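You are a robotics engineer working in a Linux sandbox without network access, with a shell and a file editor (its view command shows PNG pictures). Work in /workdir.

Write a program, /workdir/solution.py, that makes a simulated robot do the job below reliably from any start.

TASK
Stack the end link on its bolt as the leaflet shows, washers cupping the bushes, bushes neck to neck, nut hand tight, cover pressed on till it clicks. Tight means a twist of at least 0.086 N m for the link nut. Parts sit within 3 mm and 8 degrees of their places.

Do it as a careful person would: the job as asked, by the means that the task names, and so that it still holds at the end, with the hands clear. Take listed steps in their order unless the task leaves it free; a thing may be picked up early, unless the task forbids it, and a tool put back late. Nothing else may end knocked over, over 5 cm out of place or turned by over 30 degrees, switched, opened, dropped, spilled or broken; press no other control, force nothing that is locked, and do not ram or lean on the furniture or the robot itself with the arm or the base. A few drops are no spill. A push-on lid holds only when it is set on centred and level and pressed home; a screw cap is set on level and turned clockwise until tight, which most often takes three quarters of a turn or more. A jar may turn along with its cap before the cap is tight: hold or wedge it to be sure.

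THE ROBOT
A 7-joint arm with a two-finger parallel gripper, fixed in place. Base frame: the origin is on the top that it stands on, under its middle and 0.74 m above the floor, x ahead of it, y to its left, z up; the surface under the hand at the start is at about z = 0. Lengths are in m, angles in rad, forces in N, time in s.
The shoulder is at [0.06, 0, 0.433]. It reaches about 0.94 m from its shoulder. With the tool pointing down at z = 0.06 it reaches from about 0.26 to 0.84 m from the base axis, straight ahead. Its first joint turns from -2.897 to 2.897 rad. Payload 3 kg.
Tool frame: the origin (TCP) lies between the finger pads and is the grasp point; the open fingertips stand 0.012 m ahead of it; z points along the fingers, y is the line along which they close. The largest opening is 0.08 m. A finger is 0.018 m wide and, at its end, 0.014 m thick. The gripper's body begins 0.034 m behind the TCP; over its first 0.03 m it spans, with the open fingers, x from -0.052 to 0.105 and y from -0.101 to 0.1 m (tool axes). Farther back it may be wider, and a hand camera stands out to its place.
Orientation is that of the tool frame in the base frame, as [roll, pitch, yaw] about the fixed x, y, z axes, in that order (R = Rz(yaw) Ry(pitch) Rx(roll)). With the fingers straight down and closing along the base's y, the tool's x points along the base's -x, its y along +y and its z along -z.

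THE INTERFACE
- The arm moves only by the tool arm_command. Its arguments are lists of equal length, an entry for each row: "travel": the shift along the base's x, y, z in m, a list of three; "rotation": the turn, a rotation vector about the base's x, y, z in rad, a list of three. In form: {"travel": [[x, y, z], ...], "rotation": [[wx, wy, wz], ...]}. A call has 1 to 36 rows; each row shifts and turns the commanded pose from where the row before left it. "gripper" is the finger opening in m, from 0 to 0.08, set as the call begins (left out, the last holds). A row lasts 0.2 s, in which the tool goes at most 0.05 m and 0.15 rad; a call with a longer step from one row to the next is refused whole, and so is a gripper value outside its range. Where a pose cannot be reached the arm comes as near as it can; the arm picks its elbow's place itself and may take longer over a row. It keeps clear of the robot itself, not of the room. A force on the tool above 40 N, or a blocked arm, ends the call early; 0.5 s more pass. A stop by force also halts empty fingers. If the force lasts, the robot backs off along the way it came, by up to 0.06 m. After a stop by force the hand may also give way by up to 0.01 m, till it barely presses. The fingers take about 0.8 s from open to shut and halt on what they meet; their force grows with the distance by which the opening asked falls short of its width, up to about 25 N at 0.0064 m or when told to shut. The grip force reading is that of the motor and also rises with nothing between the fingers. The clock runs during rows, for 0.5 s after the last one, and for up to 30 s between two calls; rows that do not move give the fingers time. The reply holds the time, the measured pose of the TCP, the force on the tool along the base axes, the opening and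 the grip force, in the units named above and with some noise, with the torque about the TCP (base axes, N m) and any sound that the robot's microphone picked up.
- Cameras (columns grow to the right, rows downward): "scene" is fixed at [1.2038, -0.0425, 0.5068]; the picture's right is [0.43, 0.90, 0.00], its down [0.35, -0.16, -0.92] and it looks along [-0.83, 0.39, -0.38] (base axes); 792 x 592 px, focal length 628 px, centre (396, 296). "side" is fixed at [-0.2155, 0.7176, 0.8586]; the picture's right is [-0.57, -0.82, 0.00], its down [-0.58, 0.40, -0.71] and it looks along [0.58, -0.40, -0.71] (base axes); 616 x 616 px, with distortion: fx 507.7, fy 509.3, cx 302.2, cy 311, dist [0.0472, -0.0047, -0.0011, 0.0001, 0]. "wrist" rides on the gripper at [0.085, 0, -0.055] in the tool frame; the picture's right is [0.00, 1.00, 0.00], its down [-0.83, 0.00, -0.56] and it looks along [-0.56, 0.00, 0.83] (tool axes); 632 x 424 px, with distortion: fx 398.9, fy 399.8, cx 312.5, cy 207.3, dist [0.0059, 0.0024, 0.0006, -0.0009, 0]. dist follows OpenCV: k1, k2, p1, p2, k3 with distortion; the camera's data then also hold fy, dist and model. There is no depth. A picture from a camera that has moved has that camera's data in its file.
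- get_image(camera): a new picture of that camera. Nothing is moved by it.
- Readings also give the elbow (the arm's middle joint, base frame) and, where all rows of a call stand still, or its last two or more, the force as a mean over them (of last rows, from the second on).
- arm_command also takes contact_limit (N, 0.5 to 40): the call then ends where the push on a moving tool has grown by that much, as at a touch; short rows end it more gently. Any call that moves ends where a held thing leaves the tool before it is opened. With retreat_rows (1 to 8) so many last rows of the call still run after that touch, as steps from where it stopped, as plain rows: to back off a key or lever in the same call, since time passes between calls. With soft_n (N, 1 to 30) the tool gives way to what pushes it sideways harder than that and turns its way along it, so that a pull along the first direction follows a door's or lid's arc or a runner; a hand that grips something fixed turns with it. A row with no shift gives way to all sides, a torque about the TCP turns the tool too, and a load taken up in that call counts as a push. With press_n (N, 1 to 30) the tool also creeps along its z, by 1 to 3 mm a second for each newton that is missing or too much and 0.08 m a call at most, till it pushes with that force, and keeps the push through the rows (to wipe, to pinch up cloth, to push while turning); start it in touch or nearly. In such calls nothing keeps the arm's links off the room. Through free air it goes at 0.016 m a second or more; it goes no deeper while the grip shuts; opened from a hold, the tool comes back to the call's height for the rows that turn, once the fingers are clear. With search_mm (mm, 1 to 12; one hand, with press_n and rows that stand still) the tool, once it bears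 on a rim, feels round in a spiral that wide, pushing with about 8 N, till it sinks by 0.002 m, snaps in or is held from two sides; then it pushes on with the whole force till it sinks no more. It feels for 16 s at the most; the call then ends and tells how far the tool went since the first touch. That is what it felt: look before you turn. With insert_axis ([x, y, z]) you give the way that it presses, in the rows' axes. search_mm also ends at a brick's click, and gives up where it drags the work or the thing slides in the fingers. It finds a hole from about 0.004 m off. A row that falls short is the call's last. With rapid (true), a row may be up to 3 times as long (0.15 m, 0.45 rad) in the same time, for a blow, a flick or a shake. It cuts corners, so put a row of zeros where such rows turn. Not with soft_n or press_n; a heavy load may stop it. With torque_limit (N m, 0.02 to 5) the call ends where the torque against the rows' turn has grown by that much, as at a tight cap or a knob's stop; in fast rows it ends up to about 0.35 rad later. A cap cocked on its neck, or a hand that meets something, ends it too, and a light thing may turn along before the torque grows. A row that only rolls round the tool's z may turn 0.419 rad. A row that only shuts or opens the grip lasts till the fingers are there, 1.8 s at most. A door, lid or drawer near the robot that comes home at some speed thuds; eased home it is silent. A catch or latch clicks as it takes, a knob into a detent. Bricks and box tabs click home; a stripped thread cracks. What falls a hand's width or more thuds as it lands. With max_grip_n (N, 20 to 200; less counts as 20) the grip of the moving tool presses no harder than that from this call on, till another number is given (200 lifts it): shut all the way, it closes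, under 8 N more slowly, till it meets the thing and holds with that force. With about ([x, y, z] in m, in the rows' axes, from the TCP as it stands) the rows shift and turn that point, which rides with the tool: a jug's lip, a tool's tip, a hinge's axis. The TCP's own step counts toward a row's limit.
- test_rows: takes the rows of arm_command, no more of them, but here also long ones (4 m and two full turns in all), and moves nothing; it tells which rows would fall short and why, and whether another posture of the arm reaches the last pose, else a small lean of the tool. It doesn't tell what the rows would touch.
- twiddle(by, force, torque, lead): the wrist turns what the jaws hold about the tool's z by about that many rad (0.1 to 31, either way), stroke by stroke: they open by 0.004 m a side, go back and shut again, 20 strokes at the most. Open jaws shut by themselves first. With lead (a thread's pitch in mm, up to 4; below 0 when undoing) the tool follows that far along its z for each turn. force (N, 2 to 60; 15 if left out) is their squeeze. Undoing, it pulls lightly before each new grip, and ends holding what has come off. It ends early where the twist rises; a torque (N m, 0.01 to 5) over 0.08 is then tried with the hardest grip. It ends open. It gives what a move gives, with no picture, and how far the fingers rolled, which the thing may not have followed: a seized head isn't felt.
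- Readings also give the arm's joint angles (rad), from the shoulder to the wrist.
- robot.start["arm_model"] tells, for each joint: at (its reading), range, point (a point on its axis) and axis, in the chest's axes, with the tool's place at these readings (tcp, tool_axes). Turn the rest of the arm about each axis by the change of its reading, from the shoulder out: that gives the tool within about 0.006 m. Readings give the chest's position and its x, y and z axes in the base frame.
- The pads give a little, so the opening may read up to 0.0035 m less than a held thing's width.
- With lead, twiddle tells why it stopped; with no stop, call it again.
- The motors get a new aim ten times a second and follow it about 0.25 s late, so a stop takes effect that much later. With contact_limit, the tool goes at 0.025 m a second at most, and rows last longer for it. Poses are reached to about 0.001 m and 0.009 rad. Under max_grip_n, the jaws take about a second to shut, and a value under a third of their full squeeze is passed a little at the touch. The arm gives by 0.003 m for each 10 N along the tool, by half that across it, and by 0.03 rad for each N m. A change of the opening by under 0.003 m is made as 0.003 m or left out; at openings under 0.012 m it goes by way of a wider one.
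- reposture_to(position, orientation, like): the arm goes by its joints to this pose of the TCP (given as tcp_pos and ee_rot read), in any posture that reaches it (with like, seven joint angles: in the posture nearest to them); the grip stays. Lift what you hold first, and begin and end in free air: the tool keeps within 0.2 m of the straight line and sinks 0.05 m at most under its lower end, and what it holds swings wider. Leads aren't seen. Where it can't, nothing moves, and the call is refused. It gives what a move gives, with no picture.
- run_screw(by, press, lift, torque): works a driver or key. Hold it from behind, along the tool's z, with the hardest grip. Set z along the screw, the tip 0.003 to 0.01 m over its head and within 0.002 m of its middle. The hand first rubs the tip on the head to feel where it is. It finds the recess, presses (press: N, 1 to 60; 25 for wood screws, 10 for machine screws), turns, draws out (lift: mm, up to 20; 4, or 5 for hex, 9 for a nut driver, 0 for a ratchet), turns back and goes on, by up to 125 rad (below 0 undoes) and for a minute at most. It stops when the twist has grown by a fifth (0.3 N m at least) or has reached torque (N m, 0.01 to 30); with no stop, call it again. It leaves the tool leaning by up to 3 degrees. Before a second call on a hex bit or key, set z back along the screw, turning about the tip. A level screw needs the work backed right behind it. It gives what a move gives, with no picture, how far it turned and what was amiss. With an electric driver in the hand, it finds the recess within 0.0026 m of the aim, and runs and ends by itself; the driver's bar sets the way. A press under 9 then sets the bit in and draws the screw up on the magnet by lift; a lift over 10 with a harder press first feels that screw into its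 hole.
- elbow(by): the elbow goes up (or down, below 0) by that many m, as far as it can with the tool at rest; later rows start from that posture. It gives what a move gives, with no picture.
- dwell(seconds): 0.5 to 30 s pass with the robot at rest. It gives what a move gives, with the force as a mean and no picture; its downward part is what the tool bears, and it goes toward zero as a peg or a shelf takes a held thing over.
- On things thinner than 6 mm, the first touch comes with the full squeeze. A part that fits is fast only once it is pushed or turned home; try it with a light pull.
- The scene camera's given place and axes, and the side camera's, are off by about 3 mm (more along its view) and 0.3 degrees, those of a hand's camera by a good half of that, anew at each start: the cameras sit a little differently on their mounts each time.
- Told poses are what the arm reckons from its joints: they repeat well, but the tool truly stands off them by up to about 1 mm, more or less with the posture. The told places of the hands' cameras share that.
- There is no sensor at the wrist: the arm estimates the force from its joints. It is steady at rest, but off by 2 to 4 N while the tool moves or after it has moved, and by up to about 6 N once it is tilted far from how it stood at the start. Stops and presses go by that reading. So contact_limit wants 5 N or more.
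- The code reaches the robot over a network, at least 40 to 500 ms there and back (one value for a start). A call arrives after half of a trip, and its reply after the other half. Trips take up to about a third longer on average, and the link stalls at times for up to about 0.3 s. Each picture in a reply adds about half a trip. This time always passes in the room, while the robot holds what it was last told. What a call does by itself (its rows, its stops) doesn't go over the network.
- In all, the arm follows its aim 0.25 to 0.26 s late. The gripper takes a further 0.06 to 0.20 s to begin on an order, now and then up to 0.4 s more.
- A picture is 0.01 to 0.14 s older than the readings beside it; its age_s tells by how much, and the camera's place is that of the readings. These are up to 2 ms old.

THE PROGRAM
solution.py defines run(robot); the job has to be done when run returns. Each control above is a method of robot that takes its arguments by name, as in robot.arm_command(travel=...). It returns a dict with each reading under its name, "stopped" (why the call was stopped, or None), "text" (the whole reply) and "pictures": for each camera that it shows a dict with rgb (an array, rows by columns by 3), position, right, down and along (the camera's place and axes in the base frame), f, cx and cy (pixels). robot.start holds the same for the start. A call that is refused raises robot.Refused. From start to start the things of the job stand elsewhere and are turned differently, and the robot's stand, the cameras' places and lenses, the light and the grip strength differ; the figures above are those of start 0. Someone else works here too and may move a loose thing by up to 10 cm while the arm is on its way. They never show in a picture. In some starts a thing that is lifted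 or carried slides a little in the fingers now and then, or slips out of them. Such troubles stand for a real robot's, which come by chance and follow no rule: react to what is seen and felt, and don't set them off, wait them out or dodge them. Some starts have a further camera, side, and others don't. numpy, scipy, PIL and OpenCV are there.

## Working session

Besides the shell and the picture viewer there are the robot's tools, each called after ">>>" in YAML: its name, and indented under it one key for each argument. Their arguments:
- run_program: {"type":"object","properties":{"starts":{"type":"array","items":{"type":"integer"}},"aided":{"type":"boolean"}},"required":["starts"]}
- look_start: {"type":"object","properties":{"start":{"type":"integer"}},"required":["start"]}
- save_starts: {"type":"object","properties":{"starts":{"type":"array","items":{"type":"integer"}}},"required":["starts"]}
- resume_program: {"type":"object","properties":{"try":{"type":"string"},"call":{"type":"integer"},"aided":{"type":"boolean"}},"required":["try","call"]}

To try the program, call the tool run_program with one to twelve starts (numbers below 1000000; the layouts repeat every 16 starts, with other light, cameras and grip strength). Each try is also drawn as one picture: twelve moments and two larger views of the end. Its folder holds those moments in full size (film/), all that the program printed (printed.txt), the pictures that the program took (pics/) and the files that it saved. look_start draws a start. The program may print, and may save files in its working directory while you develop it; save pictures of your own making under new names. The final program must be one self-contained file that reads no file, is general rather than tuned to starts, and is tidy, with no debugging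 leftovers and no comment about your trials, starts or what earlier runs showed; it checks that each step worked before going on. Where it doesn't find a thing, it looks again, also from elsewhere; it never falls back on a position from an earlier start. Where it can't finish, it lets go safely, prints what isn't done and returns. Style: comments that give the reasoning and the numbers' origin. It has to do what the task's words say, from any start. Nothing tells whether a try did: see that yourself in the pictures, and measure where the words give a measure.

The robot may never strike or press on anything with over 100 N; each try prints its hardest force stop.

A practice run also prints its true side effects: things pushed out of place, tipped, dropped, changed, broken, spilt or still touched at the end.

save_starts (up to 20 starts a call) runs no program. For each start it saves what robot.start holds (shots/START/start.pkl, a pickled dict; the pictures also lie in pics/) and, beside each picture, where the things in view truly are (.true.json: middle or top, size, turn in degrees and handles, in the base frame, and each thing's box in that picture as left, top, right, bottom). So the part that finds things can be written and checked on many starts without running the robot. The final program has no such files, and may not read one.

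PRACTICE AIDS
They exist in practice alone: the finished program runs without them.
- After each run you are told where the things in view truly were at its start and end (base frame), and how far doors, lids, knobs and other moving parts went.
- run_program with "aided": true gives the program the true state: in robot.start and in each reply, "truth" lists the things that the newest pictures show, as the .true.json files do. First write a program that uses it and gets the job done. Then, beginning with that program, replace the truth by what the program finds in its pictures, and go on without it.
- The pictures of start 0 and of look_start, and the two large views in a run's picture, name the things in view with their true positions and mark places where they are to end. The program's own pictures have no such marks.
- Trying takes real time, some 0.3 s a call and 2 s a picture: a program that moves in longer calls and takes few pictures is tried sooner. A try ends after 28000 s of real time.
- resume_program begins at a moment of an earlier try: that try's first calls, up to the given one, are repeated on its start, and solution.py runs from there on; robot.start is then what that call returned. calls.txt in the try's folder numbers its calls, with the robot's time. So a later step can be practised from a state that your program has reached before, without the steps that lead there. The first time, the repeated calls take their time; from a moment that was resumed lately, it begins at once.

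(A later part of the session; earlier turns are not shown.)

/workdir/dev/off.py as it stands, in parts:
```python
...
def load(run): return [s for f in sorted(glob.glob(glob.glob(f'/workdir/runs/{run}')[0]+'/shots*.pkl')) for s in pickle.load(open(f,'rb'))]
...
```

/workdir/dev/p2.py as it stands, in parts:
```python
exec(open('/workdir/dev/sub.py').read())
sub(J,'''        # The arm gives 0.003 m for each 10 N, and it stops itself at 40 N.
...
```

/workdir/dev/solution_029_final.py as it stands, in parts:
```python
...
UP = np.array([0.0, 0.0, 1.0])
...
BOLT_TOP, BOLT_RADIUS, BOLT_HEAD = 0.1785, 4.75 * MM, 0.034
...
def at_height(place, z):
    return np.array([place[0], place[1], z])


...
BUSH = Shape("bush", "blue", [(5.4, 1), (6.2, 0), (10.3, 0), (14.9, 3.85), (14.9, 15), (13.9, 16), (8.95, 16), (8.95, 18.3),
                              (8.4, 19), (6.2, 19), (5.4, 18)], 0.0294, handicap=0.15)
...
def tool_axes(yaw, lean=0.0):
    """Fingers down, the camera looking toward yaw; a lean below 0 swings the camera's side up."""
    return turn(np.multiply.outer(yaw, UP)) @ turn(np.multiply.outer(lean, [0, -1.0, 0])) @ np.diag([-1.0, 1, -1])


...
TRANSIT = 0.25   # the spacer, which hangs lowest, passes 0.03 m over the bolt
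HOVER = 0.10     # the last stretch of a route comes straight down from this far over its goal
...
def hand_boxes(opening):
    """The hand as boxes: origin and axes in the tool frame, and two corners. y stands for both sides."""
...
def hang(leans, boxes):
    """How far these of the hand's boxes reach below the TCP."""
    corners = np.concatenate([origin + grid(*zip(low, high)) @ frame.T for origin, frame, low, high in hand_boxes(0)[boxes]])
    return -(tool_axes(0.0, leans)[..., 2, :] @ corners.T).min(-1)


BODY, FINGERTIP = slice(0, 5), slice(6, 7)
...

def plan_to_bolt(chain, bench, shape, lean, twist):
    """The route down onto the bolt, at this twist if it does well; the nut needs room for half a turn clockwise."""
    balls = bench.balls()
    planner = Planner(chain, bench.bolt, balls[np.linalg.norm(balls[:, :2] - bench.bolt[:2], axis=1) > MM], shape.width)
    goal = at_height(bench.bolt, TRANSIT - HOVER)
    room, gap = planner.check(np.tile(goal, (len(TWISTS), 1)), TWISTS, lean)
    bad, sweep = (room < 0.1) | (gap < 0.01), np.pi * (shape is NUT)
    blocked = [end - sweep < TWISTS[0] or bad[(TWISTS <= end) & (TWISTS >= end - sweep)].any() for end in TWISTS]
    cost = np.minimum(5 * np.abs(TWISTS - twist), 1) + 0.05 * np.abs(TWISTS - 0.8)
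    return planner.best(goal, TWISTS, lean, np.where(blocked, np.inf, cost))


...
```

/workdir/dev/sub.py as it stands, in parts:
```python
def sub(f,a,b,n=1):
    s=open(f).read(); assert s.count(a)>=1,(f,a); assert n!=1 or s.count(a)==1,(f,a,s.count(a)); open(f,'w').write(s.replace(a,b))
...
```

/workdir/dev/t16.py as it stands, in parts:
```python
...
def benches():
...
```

>>> run_program:
  starts: [217,218,219,220,221,222,223,224,225,226]

```text
start 217: the program ran to its end; ended at 412 s after 256 calls; force stops 0; side effects: none; picture: runs/029_start217/film.png
truly, at the start (base frame, m): cup washer middle [0.246, 0.233, 0.033], turned 17.0 degrees; link bush middle [0.578, 0.268, 0.01], turned -36.0 degrees; link bush middle [0.787, 0.246, 0.01], turned 19.0 degrees; cup washer middle [0.228, 0.294, 0.029], turned 17.0 degrees; link spacer middle [0.803, 0.154, 0.025], turned -106.0 degrees; cup washer middle [0.314, 0.32, 0.033], turned 17.0 degrees; link bush middle [0.569, 0.162, 0.01], turned -151.0 degrees; link bush middle [0.649, 0.224, 0.01], turned -15.0 degrees; cup washer middle [0.332, 0.259, 0.029], turned 17.0 degrees; link nut middle [0.79, 0.298, 0.006], turned 3.0 degrees; nut cover middle [0.7, 0.205, 0.009], turned 103.0 degrees; leaflet middle [0.39, 0.491, 0.133], turned -1.0 degrees; washer board middle [0.28, 0.277, 0.018], turned 17.0 degrees
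truly, at the end (base frame, m): cup washer middle [0.246, 0.233, 0.033], turned 17.0 degrees; link bush middle [0.5, 0.24, 0.138], turned -32.0 degrees; link bush middle [0.787, 0.246, 0.01], turned 19.0 degrees; cup washer middle [0.228, 0.294, 0.029], turned 17.0 degrees; link spacer middle [0.803, 0.154, 0.025], turned -106.0 degrees; cup washer middle [0.5, 0.239, 0.037], turned -6.0 degrees; link bush middle [0.569, 0.162, 0.01], turned -151.0 degrees; link bush middle [0.649, 0.224, 0.01], turned -15.0 degrees; cup washer middle [0.332, 0.259, 0.029], turned 17.0 degrees; link nut middle [0.79, 0.298, 0.006], turned 3.0 degrees; nut cover middle [0.7, 0.205, 0.009], turned 103.0 degrees; leaflet middle [0.39, 0.491, 0.133], turned -1.0 degrees; washer board middle [0.28, 0.277, 0.018], turned 17.0 degrees
Not done: the bush is stuck on the bolt. Still to go on the bolt: bush, bush, washer, spacer, washer, bush, bush, washer, nut, cover

start 218: the program ran to its end; ended at 1173 s after 610 calls; force stops 0; side effects: none; picture: runs/029_start218/film.png
truly, at the start (base frame, m): cup washer middle [0.233, 0.15, 0.033], turned -17.0 degrees; link bush middle [0.388, 0.311, 0.01], turned 89.0 degrees; link bush middle [0.722, 0.171, 0.01], turned -39.0 degrees; cup washer middle [0.252, 0.212, 0.029], turned -17.0 degrees; link spacer middle [0.426, 0.189, 0.025], turned -132.0 degrees; cup washer middle [0.338, 0.185, 0.033], turned -17.0 degrees; link bush middle [0.547, 0.116, 0.01], turned 95.0 degrees; link bush middle [0.6, 0.282, 0.01], turned -24.0 degrees; cup washer middle [0.319, 0.124, 0.029], turned -17.0 degrees; link nut middle [0.503, 0.339, 0.006], turned -41.0 degrees; nut cover middle [0.844, 0.275, 0.009], turned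 -17.0 degrees
truly, at the end (base frame, m): cup washer middle [0.5, 0.24, 0.129], turned -34.0 degrees; link bush middle [0.5, 0.24, 0.137], turned 58.0 degrees; link bush middle [0.5, 0.24, 0.156], turned -26.0 degrees; cup washer middle [0.5, 0.24, 0.165], turned -39.0 degrees; link spacer middle [0.5, 0.24, 0.101], turned -131.0 degrees; cup washer middle [0.5, 0.24, 0.037], turned 56.0 degrees; link bush middle [0.5, 0.241, 0.045], turned 109.0 degrees; link bush middle [0.5, 0.24, 0.064], turned -21.0 degrees; cup washer middle [0.5, 0.241, 0.073], turned -2.0 degrees; link nut middle [0.5, 0.24, 0.173], turned -79.0 degrees; nut cover middle [0.5, 0.24, 0.178], turned -8.0 degrees; washer board middle [0.285, 0.168, 0.018], turned -17.0 degrees; leaflet middle [0.323, 0.507, 0.133], turned -5.0 degrees
Done: the link is stacked, the nut is tight and the cover has clicked.

start 219: the program ran to its end; ended at 1098 s after 563 calls; force stops 0; side effects: none; picture: runs/029_start219/film.png
truly, at the start (base frame, m): cup washer middle [0.719, 0.369, 0.033], turned -168.0 degrees; link bush middle [0.345, -0.084, 0.01], turned -92.0 degrees; link bush middle [0.257, 0.058, 0.01], turned -162.0 degrees; cup washer middle [0.732, 0.306, 0.029], turned -168.0 degrees; link spacer middle [0.581, 0.194, 0.025], turned -89.0 degrees; cup washer middle [0.644, 0.288, 0.033], turned -168.0 degrees; link bush middle [0.463, 0.19, 0.01], turned -109.0 degrees; link bush middle [0.423, -0.071, 0.01], turned -102.0 degrees; cup washer middle [0.631, 0.351, 0.029], turned -168.0 degrees; link nut middle [0.37, 0.177, 0.006], turned -55.0 degrees; nut cover middle [0.24, -0.144, 0.009], turned 128.0 degrees; leaflet middle [0.778, 0.083, 0.133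], turned -126.0 degrees; washer board middle [0.681, 0.328, 0.018], turned -168.0 degrees
truly, at the end (base frame, m): cup washer middle [0.523, 0.113, 0.129], turned 175.0 degrees; link bush middle [0.524, 0.113, 0.137], turned -64.0 degrees; link bush middle [0.523, 0.113, 0.156], turned -165.0 degrees; cup washer middle [0.524, 0.113, 0.165], turned 166.0 degrees; link spacer middle [0.523, 0.113, 0.101], turned -95.0 degrees; cup washer middle [0.523, 0.113, 0.037], turned 179.0 degrees; link bush middle [0.523, 0.113, 0.045], turned -123.0 degrees; link bush middle [0.523, 0.114, 0.064], turned -75.0 degrees; cup washer middle [0.523, 0.114, 0.073], turned 172.0 degrees; link nut middle [0.523, 0.113, 0.173], turned -33.0 degrees; nut cover middle [0.523, 0.113, 0.178], turned -180.0 degrees; leaflet middle [0.778, 0.083, 0.133], turned -126.0 degrees; washer board middle [0.681, 0.328, 0.018], turned -168.0 degrees
Done: the link is stacked, the nut is tight and the cover has clicked.

start 220: the program ran to its end; ended at 1072 s after 553 calls; force stops 0; side effects: none; picture: runs/029_start220/film.png
truly, at the start (base frame, m): cup washer middle [0.775, 0.298, 0.033], turned -117.0 degrees; link bush middle [0.309, 0.167, 0.01], turned 126.0 degrees; link bush middle [0.306, -0.042, 0.01], turned -165.0 degrees; cup washer middle [0.832, 0.269, 0.029], turned -117.0 degrees; link spacer middle [0.358, -0.091, 0.025], turned 57.0 degrees; cup washer middle [0.791, 0.189, 0.033], turned -117.0 degrees; link bush middle [0.458, -0.14, 0.01], turned -78.0 degrees; link bush middle [0.441, 0.008, 0.01], turned -109.0 degrees; cup washer middle [0.734, 0.218, 0.029], turned -117.0 degrees; link nut middle [0.297, -0.179, 0.006],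 turned -29.0 degrees; nut cover middle [0.395, 0.098, 0.009], turned 14.0 degrees
truly, at the end (base frame, m): cup washer middle [0.523, 0.114, 0.129], turned -127.0 degrees; link bush middle [0.523, 0.114, 0.045], turned 108.0 degrees; link bush middle [0.523, 0.112, 0.156], turned -140.0 degrees; cup washer middle [0.523, 0.112, 0.165], turned -117.0 degrees; link spacer middle [0.523, 0.113, 0.101], turned 79.0 degrees; cup washer middle [0.524, 0.113, 0.037], turned -115.0 degrees; link bush middle [0.523, 0.113, 0.137], turned -35.0 degrees; link bush middle [0.524, 0.113, 0.064], turned -109.0 degrees; cup washer middle [0.524, 0.113, 0.073], turned -125.0 degrees; link nut middle [0.523, 0.113, 0.173], turned -15.0 degrees; nut cover middle [0.523, 0.113, 0.178], turned 11.0 degrees; leaflet middle [0.818, -0.019, 0.133], turned -135.0 degrees
Done: the link is stacked, the nut is tight and the cover has clicked.

start 221: the program ran to its end; ended at 1149 s after 580 calls; force stops 0; side effects: none; picture: runs/029_start221/film.png
truly, at the start (base frame, m): cup washer middle [0.045, 0.324, 0.033], turned -24.0 degrees; link bush middle [0.475, 0.22, 0.01], turned -32.0 degrees; link bush middle [0.579, 0.207, 0.01], turned 11.0 degrees; cup washer middle [0.071, 0.382, 0.029], turned -24.0 degrees; link spacer middle [0.457, 0.36, 0.025], turned -88.0 degrees; cup washer middle [0.153, 0.345, 0.033], turned -24.0 degrees; link bush middle [0.632, 0.42, 0.01], turned -113.0 degrees; link bush middle [0.429, 0.312, 0.01], turned 2.0 degrees; cup washer middle [0.127, 0.287, 0.029], turned -24.0 degrees; link nut middle [0.589, 0.371, 0.006], turned -87.0 degrees; nut cover middle [0.669, 0.36, 0.009], turned 114.0 degrees
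truly, at the end (base frame, m): cup washer middle [0.351, 0.29, 0.129], turned -73.0 degrees; link bush middle [0.35, 0.29, 0.045], turned -14.0 degrees; link bush middle [0.35, 0.29, 0.156], turned 36.0 degrees; cup washer middle [0.35, 0.289, 0.165], turned -68.0 degrees; link spacer middle [0.35, 0.289, 0.101], turned -85.0 degrees; cup washer middle [0.35, 0.289, 0.037], turned -23.0 degrees; link bush middle [0.35, 0.29, 0.137], turned -114.0 degrees; link bush middle [0.35, 0.29, 0.064], turned 9.0 degrees; cup washer middle [0.351, 0.29, 0.073], turned -56.0 degrees; link nut middle [0.35, 0.29, 0.173], turned -61.0 degrees; nut cover middle [0.35, 0.29, 0.178], turned 129.0 degrees; washer board middle [0.099, 0.334, 0.018], turned -24.0 degrees; leaflet middle [0.187, 0.6, 0.133], turned 2.0 degrees
Done: the link is stacked, the nut is tight and the cover has clicked.

start 222: the program ran to its end; ended at 1226 s after 566 calls; force stops 0; side effects: none; picture: runs/029_start222/film.png
truly, at the start (base frame, m): cup washer middle [0.054, 0.318, 0.033], turned -3.0 degrees; link bush middle [0.505, 0.352, 0.01], turned -49.0 degrees; link bush middle [0.644, 0.297, 0.01], turned -3.0 degrees; cup washer middle [0.058, 0.382, 0.029], turned -3.0 degrees; link spacer middle [0.331, 0.236, 0.025], turned -93.0 degrees; cup washer middle [0.148, 0.377, 0.033], turned -3.0 degrees; link bush middle [0.747, 0.305, 0.01], turned 79.0 degrees; link bush middle [0.412, 0.356, 0.01], turned -13.0 degrees; cup washer middle [0.144, 0.313, 0.029], turned -3.0 degrees; link nut middle [0.606, 0.398, 0.006], turned -8.0 degrees; nut cover middle [0.321, 0.397, 0.009], turned 171.0 degrees
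truly, at the end (base frame, m): cup washer middle [0.35, 0.29, 0.129], turned -53.0 degrees; link bush middle [0.35, 0.29, 0.045], turned -42.0 degrees; link bush middle [0.35, 0.29, 0.156], turned 14.0 degrees; cup washer middle [0.349, 0.29, 0.165], turned -50.0 degrees; link spacer middle [0.35, 0.29, 0.101], turned -90.0 degrees; cup washer middle [0.35, 0.29, 0.037], turned -36.0 degrees; link bush middle [0.35, 0.29, 0.137], turned 96.0 degrees; link bush middle [0.35, 0.29, 0.064], turned -16.0 degrees; cup washer middle [0.35, 0.29, 0.073], turned -35.0 degrees; link nut middle [0.35, 0.29, 0.173], turned -34.0 degrees; nut cover middle [0.35, 0.29, 0.178], turned 160.0 degrees; washer board middle [0.101, 0.347, 0.018], turned -3.0 degrees; leaflet middle [0.149, 0.572, 0.133], turned 5.0 degrees
Done: the link is stacked, the nut is tight and the cover has clicked.

start 223: the program ran to its end; ended at 988 s after 528 calls; force stops 0; side effects: none; picture: runs/029_start223/film.png
truly, at the start (base frame, m): 
truly, at the end (base frame, m): cup washer middle [0.291, 0.45, 0.129], turned -103.0 degrees; link bush middle [0.29, 0.45, 0.137], turned 169.0 degrees; link bush middle [0.29, 0.45, 0.064], turned -45.0 degrees; cup washer middle [0.29, 0.449, 0.165], turned -89.0 degrees; link spacer middle [0.29, 0.45, 0.101], turned -22.0 degrees; cup washer middle [0.291, 0.45, 0.037], turned -109.0 degrees; link bush middle [0.29, 0.449, 0.045], turned 18.0 degrees; link bush middle [0.291, 0.45, 0.156], turned -67.0 degrees; cup washer middle [0.29, 0.449, 0.073], turned -122.0 degrees; link nut middle [0.29, 0.45, 0.173], turned -81.0 degrees; nut cover middle [0.29, 0.45, 0.178], turned 29.0 degrees; washer board middle [0.248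, 0.648, 0.018], turned -94.0 degrees; leaflet middle [0.584, 0.611, 0.133], turned -84.0 degrees
Done: the link is stacked, the nut is tight and the cover has clicked.

start 224: the program ran to its end; ended at 1014 s after 555 calls; force stops 0; side effects: none; picture: runs/029_start224/film.png
truly, at the start (base frame, m): cup washer middle [0.214, 0.247, 0.033], turned -14.0 degrees; link bush middle [0.602, 0.425, 0.01], turned -1.0 degrees; link bush middle [0.686, 0.137, 0.01], turned -20.0 degrees; cup washer middle [0.23, 0.309, 0.029], turned -14.0 degrees; link spacer middle [0.67, 0.314, 0.025], turned -134.0 degrees; cup washer middle [0.317, 0.287, 0.033], turned -14.0 degrees; link bush middle [0.449, 0.402, 0.01], turned 142.0 degrees; link bush middle [0.656, 0.269, 0.01], turned 4.0 degrees; cup washer middle [0.301, 0.225, 0.029], turned -14.0 degrees; link nut middle [0.527, 0.138, 0.006], turned -154.0 degrees; nut cover middle [0.721, 0.371, 0.009], turned -50.0 degrees; leaflet middle [0.343, 0.54, 0.133], turned -1.0 degrees
truly, at the end (base frame, m): cup washer middle [0.45, 0.29, 0.129], turned -36.0 degrees; link bush middle [0.45, 0.29, 0.137], turned -8.0 degrees; link bush middle [0.45, 0.29, 0.156], turned 5.0 degrees; cup washer middle [0.45, 0.29, 0.165], turned -39.0 degrees; link spacer middle [0.45, 0.289, 0.101], turned -127.0 degrees; cup washer middle [0.45, 0.29, 0.037], turned -27.0 degrees; link bush middle [0.45, 0.29, 0.045], turned 135.0 degrees; link bush middle [0.45, 0.29, 0.064], turned 13.0 degrees; cup washer middle [0.45, 0.29, 0.073], turned -40.0 degrees; link nut middle [0.45, 0.29, 0.173], turned -130.0 degrees; nut cover middle [0.45, 0.29, 0.178], turned -45.0 degrees; leaflet middle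 [0.343, 0.54, 0.133], turned -1.0 degrees; washer board middle [0.266, 0.267, 0.018], turned -14.0 degrees
Done: the link is stacked, the nut is tight and the cover has clicked.

start 225: the program ran to its end; ended at 1018 s after 525 calls; force stops 0; side effects: none; picture: runs/029_start225/film.png
truly, at the start (base frame, m): 
truly, at the end (base frame, m): cup washer middle [0.559, 0.148, 0.129], turned 165.0 degrees; link bush middle [0.558, 0.149, 0.137], turned 42.0 degrees; link bush middle [0.559, 0.149, 0.156], turned -116.0 degrees; cup washer middle [0.559, 0.148, 0.073], turned 171.0 degrees; link spacer middle [0.558, 0.148, 0.101], turned 89.0 degrees; cup washer middle [0.559, 0.148, 0.037], turned -171.0 degrees; link bush middle [0.559, 0.148, 0.046], turned -42.0 degrees; link bush middle [0.558, 0.149, 0.064], turned -95.0 degrees; cup washer middle [0.559, 0.149, 0.165], turned 160.0 degrees; link nut middle [0.559, 0.148, 0.173], turned 31.0 degrees; nut cover middle [0.559, 0.148, 0.178], turned -108.0 degrees; leaflet middle [0.857, 0.061, 0.133], turned -136.0 degrees; washer board middle [0.566, 0.383, 0.018], turned -174.0 degrees
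Done: the link is stacked, the nut is tight and the cover has clicked.

start 226: the program ran to its end; ended at 1409 s after 577 calls; force stops 0; side effects: none; picture: runs/029_start226/film.png
truly, at the start (base frame, m): cup washer middle [0.522, 0.387, 0.033], turned -132.0 degrees; link bush middle [0.515, 0.183, 0.01], turned 74.0 degrees; link bush middle [0.336, -0.155, 0.01], turned -114.0 degrees; cup washer middle [0.569, 0.345, 0.029], turned -132.0 degrees; link spacer middle [0.452, -0.073, 0.025], turned 40.0 degrees; cup washer middle [0.51, 0.278, 0.033], turned -132.0 degrees; link bush middle [0.468, -0.135, 0.01], turned -179.0 degrees; link bush middle [0.362, -0.06, 0.01], turned -156.0 degrees; cup washer middle [0.462, 0.32, 0.029], turned -132.0 degrees; link nut middle [0.407, 0.157, 0.006], turned 47.0 degrees; nut cover middle [0.254, -0.158, 0.009], turned 160.0 degrees
truly, at the end (base frame, m): cup washer middle [0.452, 0.043, 0.129], turned -169.0 degrees; link bush middle [0.453, 0.043, 0.045], turned 61.0 degrees; link bush middle [0.452, 0.043, 0.156], turned -80.0 degrees; cup washer middle [0.453, 0.043, 0.165], turned -161.0 degrees; link spacer middle [0.452, 0.042, 0.101], turned 56.0 degrees; cup washer middle [0.453, 0.043, 0.037], turned -176.0 degrees; link bush middle [0.453, 0.042, 0.137], turned -155.0 degrees; link bush middle [0.453, 0.043, 0.064], turned -139.0 degrees; cup washer middle [0.453, 0.043, 0.073], turned -167.0 degrees; link nut middle [0.453, 0.042, 0.173], turned -8.0 degrees; nut cover middle [0.453, 0.042, 0.178], turned -153.0 degrees; leaflet middle [0.738, -0.106, 0.133], turned -135.0 degrees
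Done: the link is stacked, the nut is tight and the cover has clicked.
```

```bash
cd /workdir; ls runs/029_start217 runs/029_start217/pics | head -80; cat runs/029_start217/printed.txt; tail -n 60 runs/029_start217/calls.txt | cut -c1-260
```

```text
runs/029_start217:
calls.txt
film
film.png
pics
printed.txt
solution.py

runs/029_start217/pics:
000_scene.json
000_scene.png
000_side.json
000_side.png
000_wrist.json
000_wrist.png
002_wrist.json
002_wrist.png
004_wrist.json
004_wrist.png
007_wrist.json
007_wrist.png
009_wrist.json
009_wrist.png
011_wrist.json
011_wrist.png
014_wrist.json
014_wrist.png
016_wrist.json
016_wrist.png
018_wrist.json
018_wrist.png
021_wrist.json
021_wrist.png
024_wrist.json
024_wrist.png
027_wrist.json
027_wrist.png
030_wrist.json
030_wrist.png
032_wrist.json
032_wrist.png
036_wrist.json
036_wrist.png
038_wrist.json
038_wrist.png
042_wrist.json
042_wrist.png
044_wrist.json
044_wrist.png
048_wrist.json
048_wrist.png
050_wrist.json
050_wrist.png
054_wrist.json
054_wrist.png
056_wrist.json
056_wrist.png
065_wrist.json
065_wrist.png
068_wrist.json
068_wrist.png
070_wrist.json
070_wrist.png
085_wrist.json
085_wrist.png
103_wrist.json
103_wrist.png
105_wrist.json
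105_wrist.png
115_wrist.json
115_wrist.png
118_wrist.json
118_wrist.png
120_wrist.json
120_wrist.png
132_wrist.json
132_wrist.png
150_wrist.json
150_wrist.png
153_wrist.json
Not done: the bush is stuck on the bolt. Still to go on the bolt: bush, bush, washer, spacer, washer, bush, bush, washer, nut, cover
197 310.8 s get_image
198 313.4 s arm_command
199 313.4 s get_image
200 317.4 s arm_command
201 320.4 s arm_command
202 320.4 s test_rows
203 321.2 s arm_command
204 324.4 s arm_command
205 327.1 s arm_command
206 327.1 s get_image
207 329.8 s arm_command
208 329.8 s get_image
209 333.6 s arm_command
210 334.3 s arm_command
211 334.4 s test_rows
212 335.1 s arm_command
213 338.3 s arm_command
214 341.0 s arm_command
215 341.1 s get_image
216 343.7 s arm_command
217 343.7 s get_image
218 347.6 s arm_command
219 348.4 s arm_command
220 348.5 s test_rows
221 349.2 s arm_command
222 352.4 s arm_command
223 355.1 s arm_command
224 355.2 s get_image
225 357.8 s arm_command
226 357.8 s get_image
227 361.6 s arm_command
228 364.6 s arm_command
229 364.7 s test_rows
230 365.4 s arm_command
231 368.6 s arm_command
232 371.3 s arm_command
233 371.4 s get_image
234 374.0 s arm_command
235 374.1 s get_image
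236 378.0 s arm_command
237 381.0 s arm_command
238 381.0 s test_rows
239 381.8 s arm_command
240 384.9 s arm_command
241 387.7 s arm_command
242 387.7 s get_image
243 390.4 s arm_command
244 390.4 s get_image
245 394.2 s arm_command
246 397.2 s arm_command
247 397.2 s test_rows
248 398.0 s arm_command
249 401.1 s arm_command
250 403.9 s arm_command
251 403.9 s get_image
252 406.5 s arm_command
253 406.6 s get_image
254 410.3 s arm_command
255 411.0 s arm_command
256 412.3 s arm_command
```

View /workdir/runs/029_start217/film.png

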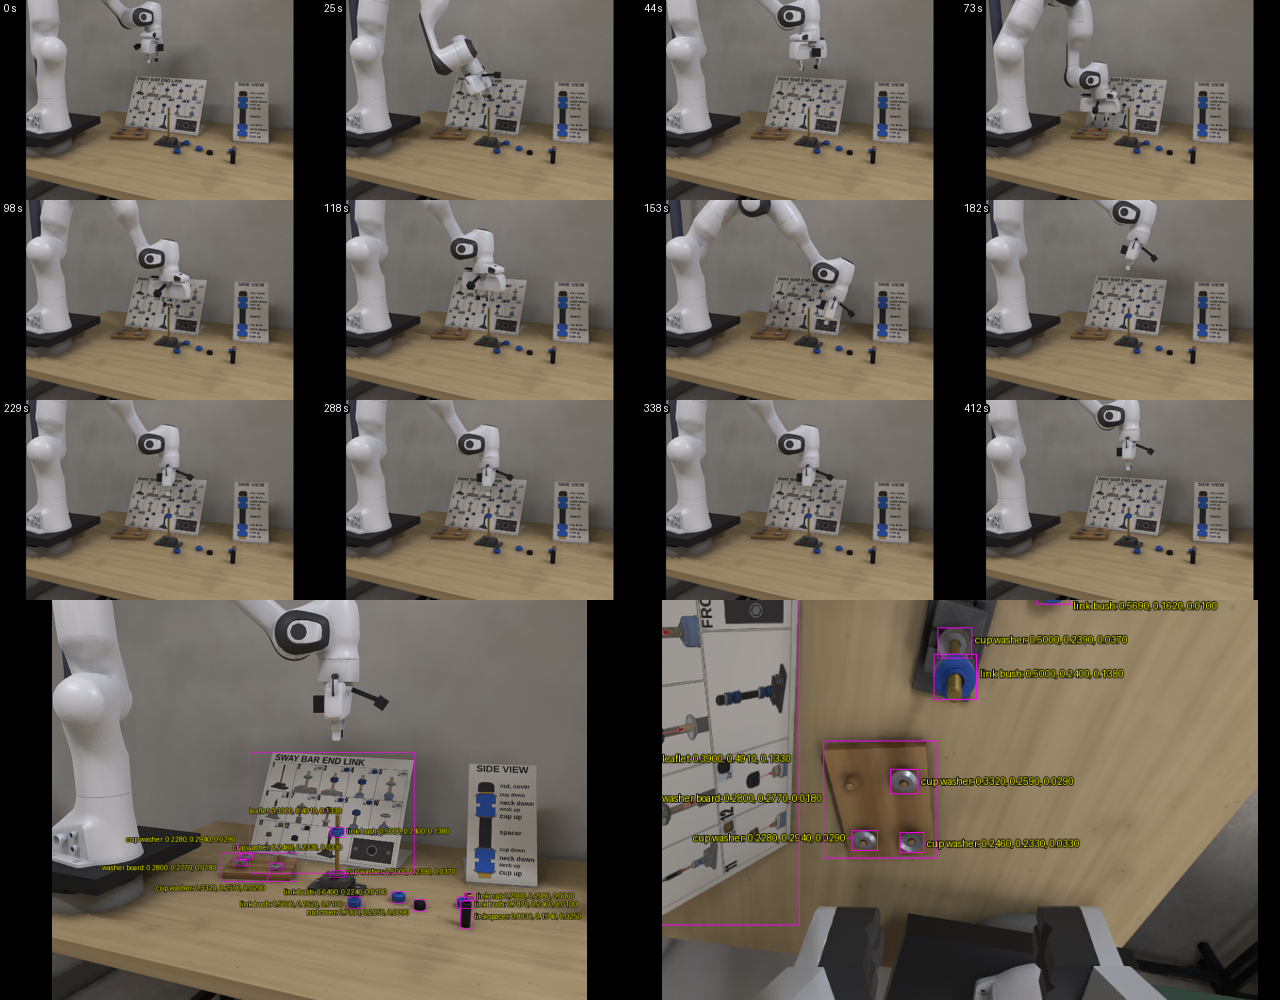

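```bash
cd /workdir; sed -n 112,160p runs/029_start217/calls.txt | tr '\n' ';' | cut -c1-1800; echo; python3 - <<'E'
import cv2,numpy as np,json
ims=[]
for n in (120,132,150,153,253):
    im=cv2.imread('/workdir/runs/029_start217/pics/%03d_wrist.png'%n)
    d=json.load(open('/workdir/runs/029_start217/pics/%03d_wrist.json'%n))
    z={120:None}.get(n,1)
    P=np.array([.5,.24,.138 if n>140 else .19]) if n!=120 else np.array([.578,.268,.01])
    A=np.array([d[k] for k in('right','down','along')]); l=A@(P-np.array(d['position'])); u=int(d['cx']+d['f']*l[0]/l[2]); v=int(d['cy']+d['f']*l[1]/l[2])
    im=cv2.copyMakeBorder(im,100,100,100,100,0); c=im[v:v+200,u:u+200]
    c=cv2.resize(c,(400,400),interpolation=cv2.INTER_CUBIC); cv2.putText(c,str(n),(5,20),0,.7,(0,255,255),2); ims.append(c); print(n,d['position'],np.round(d['along'],2))
ims.append(ims[0]*0)
cv2.imwrite('/workdir/dev/o.png',np.vstack([np.hstack(ims[:3]),np.hstack(ims[3:])]))
E
```

```text
112 165.9 s arm_command;113 166.7 s arm_command;114 169.6 s arm_command;115 171.8 s arm_command;116 172.9 s arm_command;117 177.6 s arm_command;118 180.5 s arm_command;119 181.8 s arm_command;120 183.1 s reposture_to;121 183.2 s test_rows;122 184.3 s arm_command;123 187.5 s arm_command;124 190.2 s arm_command;125 190.3 s get_image;126 192.9 s arm_command;127 192.9 s get_image;128 196.2 s arm_command;129 199.2 s arm_command;130 199.3 s test_rows;131 200.0 s arm_command;132 203.2 s arm_command;133 205.9 s arm_command;134 206.0 s get_image;135 208.6 s arm_command;136 208.6 s get_image;137 212.3 s arm_command;138 215.2 s arm_command;139 215.3 s test_rows;140 216.1 s arm_command;141 219.2 s arm_command;142 221.9 s arm_command;143 222.0 s get_image;144 224.6 s arm_command;145 224.7 s get_image;146 228.5 s arm_command;147 229.3 s arm_command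;148 229.3 s test_rows;149 230.1 s arm_command;150 233.2 s arm_command;151 236.0 s arm_command;152 236.0 s get_image;153 238.6 s arm_command;154 238.7 s get_image;155 242.6 s arm_command;156 245.5 s arm_command;157 245.6 s test_rows;158 246.3 s arm_command;159 249.5 s arm_command;160 252.2 s arm_command;

120 [0.6741, 0.2915, 0.0459] [-0.76 -0.19 -0.62]
132 [0.5941, 0.2652, 0.2521] [-0.75 -0.19 -0.63]
150 [0.6311, 0.2753, 0.2848] [-0.54 -0.15 -0.83]
153 [0.5828, 0.2625, 0.2849] [-0.54 -0.15 -0.83]
253 [0.5825, 0.2623, 0.2856] [-0.54 -0.15 -0.83]
```

View /workdir/dev/o.png

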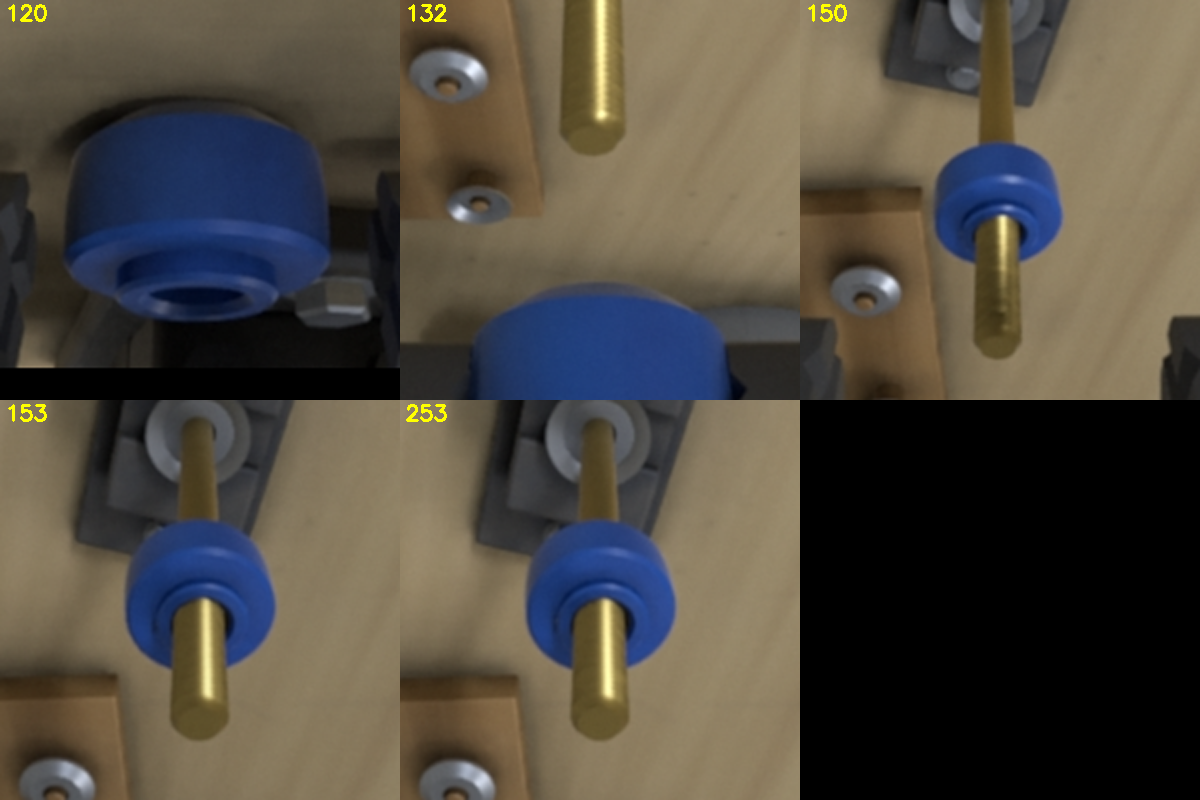

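```bash
cd /workdir; ls dev/hook*; cat dev/sub.py; sed -n 1,75p dev/src/35_parts.py; cat > dev/t56.py <<'E'
exec(open('/workdir/dev/t16.py').read().split("if __name__")[0])
for lean in (0,-.3,-.6,-.7,-.8,-.85,-.9,-1.0,-1.1,-1.2,-1.25,-1.3,-1.35,-1.4,.6,.8,.9,1.0,1.1):
    ax=tool_axes(0.0,lean); s=np.arange(0,.15,.001); local=np.outer(s,UP)@ax; local[:,1]=np.abs(local[:,1]); g=np.inf
    for o,f,lo,hi in hand_boxes(.04)[:5]:
        i=(local-o)@f; g=np.minimum(g,np.linalg.norm(i-np.clip(i,lo,hi),axis=1)-BOLT_RADIUS)
    print(lean,[ '%.3f'%(s[np.argmax(g<m)] if (g<m).any() else 9) for m in (.002,.003,.005)], 'hang %.3f'%hang(lean,BODY))
E
python3 dev/t56.py
```

```text
dev/hook_askew.py
dev/hook_drop.py
dev/hook_recover.py
def sub(f,a,b,n=1):
    s=open(f).read(); assert s.count(a)>=1,(f,a); assert n!=1 or s.count(a)==1,(f,a,s.count(a)); open(f,'w').write(s.replace(a,b))
V,F,N,Q,A,P,J=['/workdir/dev/src/'+n+'.py' for n in '10_view 20_fit 30_find 35_parts 40_arm 50_plan 60_job'.split()]


# ---------------------------------------------------------------- the board and the loose parts

CELL = 4 * MM
PEG_MIDDLE = 0.0313   # a washer's middle on its peg, to within 2 mm either way up
FLIP = np.diag([1.0, -1, -1])
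# First guesses for a fallen part: on either face, aslant and on its side, 30 to 45 degrees apart.
ANY_WAY = [turn(tilt * heading(2 * np.pi * k / count)) for tilt, count in
           ((0, 1), (0.6, 8), (np.pi / 2, 12), (np.pi - 0.6, 8), (np.pi, 1)) for k in range(count)]


def overhead(views, bolt, z, material):
    """A map of the level z within 0.52 m of the bolt: its points, and the share of the material seen at each."""
    cells = np.arange(-130, 131) * CELL
    points = (at_height(bolt, z) + grid(cells, cells, [0])).reshape(len(cells), -1, 3)
    total, count = 0, 0.01
    for view in views:
        pixels = view.project(points)
        shown = view.shows(pixels)
        total, count = total + shown * sample(view.masks[material], pixels), count + shown
    return points, np.float32(total / count)


def find_board(views, bolt):
    """The middle and the axes of the washer board: the reddest 0.17 by 0.12 m patch of wood."""
    points, red = overhead(views, bolt, BOARD_TOP, "board")
    near, angles = grid(*[np.arange(-31, 32) * CELL] * 2, [0]), np.radians(np.arange(0, 180, 3))
    sums = []
    for angle in angles:
        beyond = np.max(np.abs(near @ turn(angle * UP))[:, :2] - BOARD_HALF, 1)
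        kernel = np.where(beyond < 0, 1.0, -1.0 * (beyond < 0.02))
        sums.append(cv2.filter2D(red, -1, kernel.reshape(63, 63), borderType=cv2.BORDER_CONSTANT))
    best, row, column = np.unravel_index(np.argmax(sums), np.shape(sums))
    middle, angle = points[row, column], angles[best]
    # Its sides are reddish too, which puts that up to 15 mm off. The edges of its top set it right:
    # the top is lighter than the sides that face the camera, and redder than the table behind it.
    sides = np.repeat([[1, 0, 0], [0, 1, 0], [-1, 0, 0], [0, -1, 0]], 10, 0)
    rim = (sides + np.cross(UP, sides) * np.tile(np.linspace(-0.9, 0.9, 10), 4)[:, None]) * np.r_[BOARD_HALF, 0]
    for step in (3 * MM, MM):
        tries = step * grid(range(-6, 7), range(-6, 7), range(-3, 4))
        middles, angles = middle + tries * [1, 1, 0], angle + tries[:, 2] / BOARD_HALF[0]
        flanks = rim + (step + MM) / 2 * np.array([-sides, sides])
        flanks = middles[:, None] + flanks[:, None] @ turn(np.outer(-angles, UP))
        worth = 0
        for view in views:
            pixels = view.project(flanks)
            facing = np.sum(((view.eye - middle) @ turn(angle * UP) - rim) * sides, 1) > 0.03
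            inside, outside = np.where(facing, 2 * sample(view.colours()[0], pixels), sample(view.masks["board"], pixels))
            worth += np.sum(np.clip(inside - outside, -0.5, 0.5) * view.shows(pixels[0]), 1)
        middle, angle = middles[np.argmax(worth)], angles[np.argmax(worth)]
    return middle, turn(angle * UP)


def on_board(board, place):
    middle, axes = board
    return np.all(np.abs((place - middle) @ axes)[:2] < BOARD_HALF)


def likely_places(views, bolt, material, z, size):
    """Where the views agree on a patch of the material of about this radius at the height z, the best first."""
    points, share = overhead(views, bolt, z, material)
    distance = np.linalg.norm(grid(*[np.arange(-12, 13) * CELL] * 2), axis=1).reshape(25, 25)
    disc, ring = distance < 0.8 * size, np.abs(distance - 1.3 * size - CELL) < CELL
    contrast = cv2.filter2D(share, -1, disc / disc.sum() - ring / ring.sum())
    peaks = (contrast == cv2.dilate(contrast, np.ones((5, 5)))) & (contrast > 0.2)
    peaks &= np.linalg.norm(points[..., :2] - bolt[:2], axis=2) > 0.02
    return points[peaks][np.argsort(-contrast[peaks])]


def shares(view, shape, position, axes):
    """The shape's material inside its outline and just outside, and wood inside and farther out.

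    None if the view doesn't show the place.
    """
0 ['0.028', '0.027', '0.025'] hang -0.034
-0.3 ['0.029', '0.028', '0.026'] hang -0.025
-0.6 ['0.034', '0.032', '0.030'] hang -0.007
-0.7 ['0.036', '0.035', '0.032'] hang -0.000
-0.8 ['0.076', '0.040', '0.035'] hang 0.007
-0.85 ['0.077', '0.076', '0.040'] hang 0.010
-0.9 ['0.076', '0.075', '0.073'] hang 0.013
-1.0 ['0.078', '0.077', '0.075'] hang 0.020
-1.1 ['0.082', '0.081', '0.079'] hang 0.026
-1.2 ['0.087', '0.086', '0.084'] hang 0.033
-1.25 ['0.091', '0.089', '0.087'] hang 0.035
-1.3 ['9.000', '9.000', '0.092'] hang 0.038
-1.35 ['9.000', '9.000', '9.000'] hang 0.041
-1.4 ['9.000', '9.000', '9.000'] hang 0.044
0.6 ['0.034', '0.032', '0.030'] hang 0.022
0.8 ['0.054', '0.040', '0.035'] hang 0.040
0.9 ['0.060', '0.059', '0.056'] hang 0.049
1.0 ['9.000', '9.000', '0.064'] hang 0.057
1.1 ['9.000', '9.000', '9.000'] hang 0.068
```

```bash
cd /workdir; cat dev/hook_askew.py; sed -n 75,150p dev/src/35_parts.py | grep -n "class Part" -A45 | head -70; python3 - <<'E'
exec(open('/workdir/dev/sub.py').read())
sub(P,'''def plan_to_bolt(chain, bench, shape, lean, twist):
    """The route down onto the bolt, at this twist if it does well; the nut needs room for half a turn clockwise."""''','''def plan_to_bolt(chain, bench, shape, lean, twist, height=TRANSIT - HOVER):
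    """The route down onto the bolt, at this twist if it does well; the nut needs room for half a turn clockwise."""''')
sub(P,"goal = at_height(bench.bolt, TRANSIT - HOVER)","goal = at_height(bench.bolt, height)")
E
cat > dev/t57.py <<'E'
exec(open('/workdir/dev/t16.py').read().split("if __name__")[0])
for st,B in benches():
    o=[]
    for lean,z in ((-.95,.138),(-.95,.108),(-1.35,.10),(-1.35,.07),(-1.35,.05),(1.1,.10)):
        rs=[plan_to_bolt(chain,B,BUSH,lean,tw,z) for tw in (-1.0,0.5,2.0)]
        o.append('/'.join('-' if r is None else '%.1f'%r.twist for r in rs))
    print(st,B.bolt[:2].round(2),*o,sep='  ')
E
python3 dev/t57.py
```

```text
CAP = 2600
def run(robot):
    job = Job(robot); arm = job.arm
    arm.mount = np.array([0.0007761750448589746, 0.00012462469403733476, 0.0028461391044952425, -0.0033954829952407574, -0.0018255697024181072, 0.00176356253133611])
    arm.camera_shift, arm.wood = np.array([0.97, -0.39, 0.04]) * MM, np.array([0.17592477798461914, 0.2942337989807129])
    bolt = np.array([0.50009, -0.25975, 0.0])
    arm.go(at_height(bolt, HUB))
    job.bench = Bench(job.sweep(at_height(bolt, HUB)), bolt); job.tip = bolt + (0.08894 + BOLT_TOP / 2) * UP
    job.bench.wanted, job.bench.stack_top, job.bench.parts = [COVER], 0.179, []
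    job.at_bolt = True
    try:
        print(job.finish(*STACK[-1]))
    except Setback as s:
        log("SETBACK", s); arm.look(covers=[])
    job.add(*STACK[-1]); print("done")
    job.leave(); arm.look()
26:class Part:
27-    """A loose part as it was last seen: its middle, its axes, its blob's score and its fit's merit."""
28-
29-    def __init__(self, shape, position, axes=np.eye(3)):
30-        self.shape, self.position, self.axes = shape, position, axes
31-        self.score, self.merit, self.inspected = 0.0, 0.0, False
32-
33-    @property
34-    def trust(self):
35-        return self.score + 0.5 * self.merit
36-
37-    @property
38-    def trusted(self):
39-        """From afar, real parts come to 1.35 or more; shadows and the vice's corners to 1.1 at most."""
40-        return self.inspected or self.trust > 1.25
41-
42-    @property
43-    def upright(self):
44-        return abs(self.axes[2, 2]) > 0.9999
45-
46-    @property
47-    def floor(self):
48-        """The height of what it lies on or over: the board, the vice's plate or the table."""
49-        lowest = self.position[2] + np.min(self.shape.corners @ self.axes[2])
50-        return next((z for z in (BOARD_TOP, 0.01) if z < lowest + 0.004), 0.0)
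51-
52-    @property
53-    def grip_point(self):
54-        """The spacer's ends are alike: it is taken at the upper one, or in the middle when it lies."""
55-        return self.position + self.shape.grip * self.axes[:, 2] * (self.axes[2, 2] if self.shape is SPACER else 1)
56-
57-    def hides(self, other, view):
58-        """Whether the other part is only this one, seen again along the same ray."""
59-        aside = np.linalg.norm(np.cross(self.position - view.eye, unit(other.position - view.eye)))
60-        return other.shape.material == self.shape.material and aside < self.shape.span / 2
61-
62-    def top(self, way):
63-        """The direction of the end that has to come out on top."""
64-        return self.axes[:, 2] * (way or np.copysign(1, self.axes[2, 2]))
65-
66-    def measure(self, views, spread, reaches, any_way=False):
67-        """Fit it as it lies and upside down, or lying in any way, and keep the best."""
68-        def merit(fit):
69-            return fit.merit - 0.15 * (abs(fit.axes[2, 2]) < 0.99)   # what the freedom to tilt gains by itself
70-
71-        tilt = 0.15 if any_way or not self.upright else 0.0
0  [0.45 0.29]  -1.0/0.5/2.0  -1.0/0.5/2.0  -1.0/0.0/2.0  -1.0/-1.8/2.0  -/-/-  0.8/0.5/2.0
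1  [0.56 0.15]  -1.0/0.5/2.0  -1.0/0.5/2.0  0.8/0.5/2.0  1.7/0.6/2.0  -/-/-  1.2/0.5/2.0
2  [0.45 0.04]  -1.0/0.5/2.0  -1.0/0.5/2.0  0.8/0.5/2.0  0.7/0.5/2.0  -/-/-  0.8/0.5/2.0
3  [ 0.5  -0.26]  -1.0/0.5/2.0  -1.0/0.5/2.0  -1.0/0.5/0.8  -1.0/0.5/0.6  -/-/-  0.8/0.5/2.0
4  [0.56 0.15]  -1.0/0.5/2.0  -1.0/0.5/2.0  0.8/0.5/2.0  1.7/0.6/2.0  -/-/-  0.8/0.5/2.0
5  [0.5  0.24]  -1.0/0.5/2.0  -1.0/0.5/2.0  -1.0/1.8/2.0  2.6/2.6/2.0  -/-/-  0.4/0.5/2.0
6  [ 0.45 -0.24]  -1.0/0.5/2.0  -1.0/0.5/2.0  0.8/0.5/2.0  0.6/0.5/2.0  -/-/-  0.8/0.5/2.0
7  [0.45 0.04]  -1.0/0.5/2.0  -1.0/0.5/2.0  0.8/0.5/2.0  0.8/0.5/2.0  -/-/-  0.8/0.5/2.0
8  [ 0.4  -0.29]  -1.0/0.5/2.0  -1.0/0.5/2.0  0.8/0.5/2.0  0.8/0.8/2.0  -/-/-  0.9/0.5/2.0
9  [0.5  0.24]  -1.0/0.5/2.0  -1.0/0.5/2.0  -1.0/-0.2/2.0  -1.0/2.6/2.1  -/-/-  0.8/0.5/2.0
11  [0.52 0.11]  -1.0/0.5/2.0  0.8/0.5/2.0  1.2/0.5/2.0  2.4/2.4/2.4  -/-/-  0.8/0.5/0.8
12  [0.52 0.11]  -1.0/0.5/2.0  -1.0/0.5/2.0  0.8/0.5/2.0  0.6/0.5/2.0  -/-/-  0.8/0.5/2.0
13  [0.35 0.29]  -1.0/0.5/2.0  -1.0/0.5/2.0  -1.0/0.5/2.0  1.3/1.3/2.0  -/-/-  0.8/0.5/2.0
14  [0.35 0.29]  -1.0/0.5/2.0  -1.0/0.5/2.0  -1.0/0.5/2.0  -1.0/0.5/2.0  -/-/-  1.1/1.1/2.0
15  [0.29 0.45]  -1.0/0.5/2.0  -1.0/0.5/2.0  0.8/0.5/2.0  1.7/1.7/2.0  -/-/-  0.8/0.5/2.0
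```

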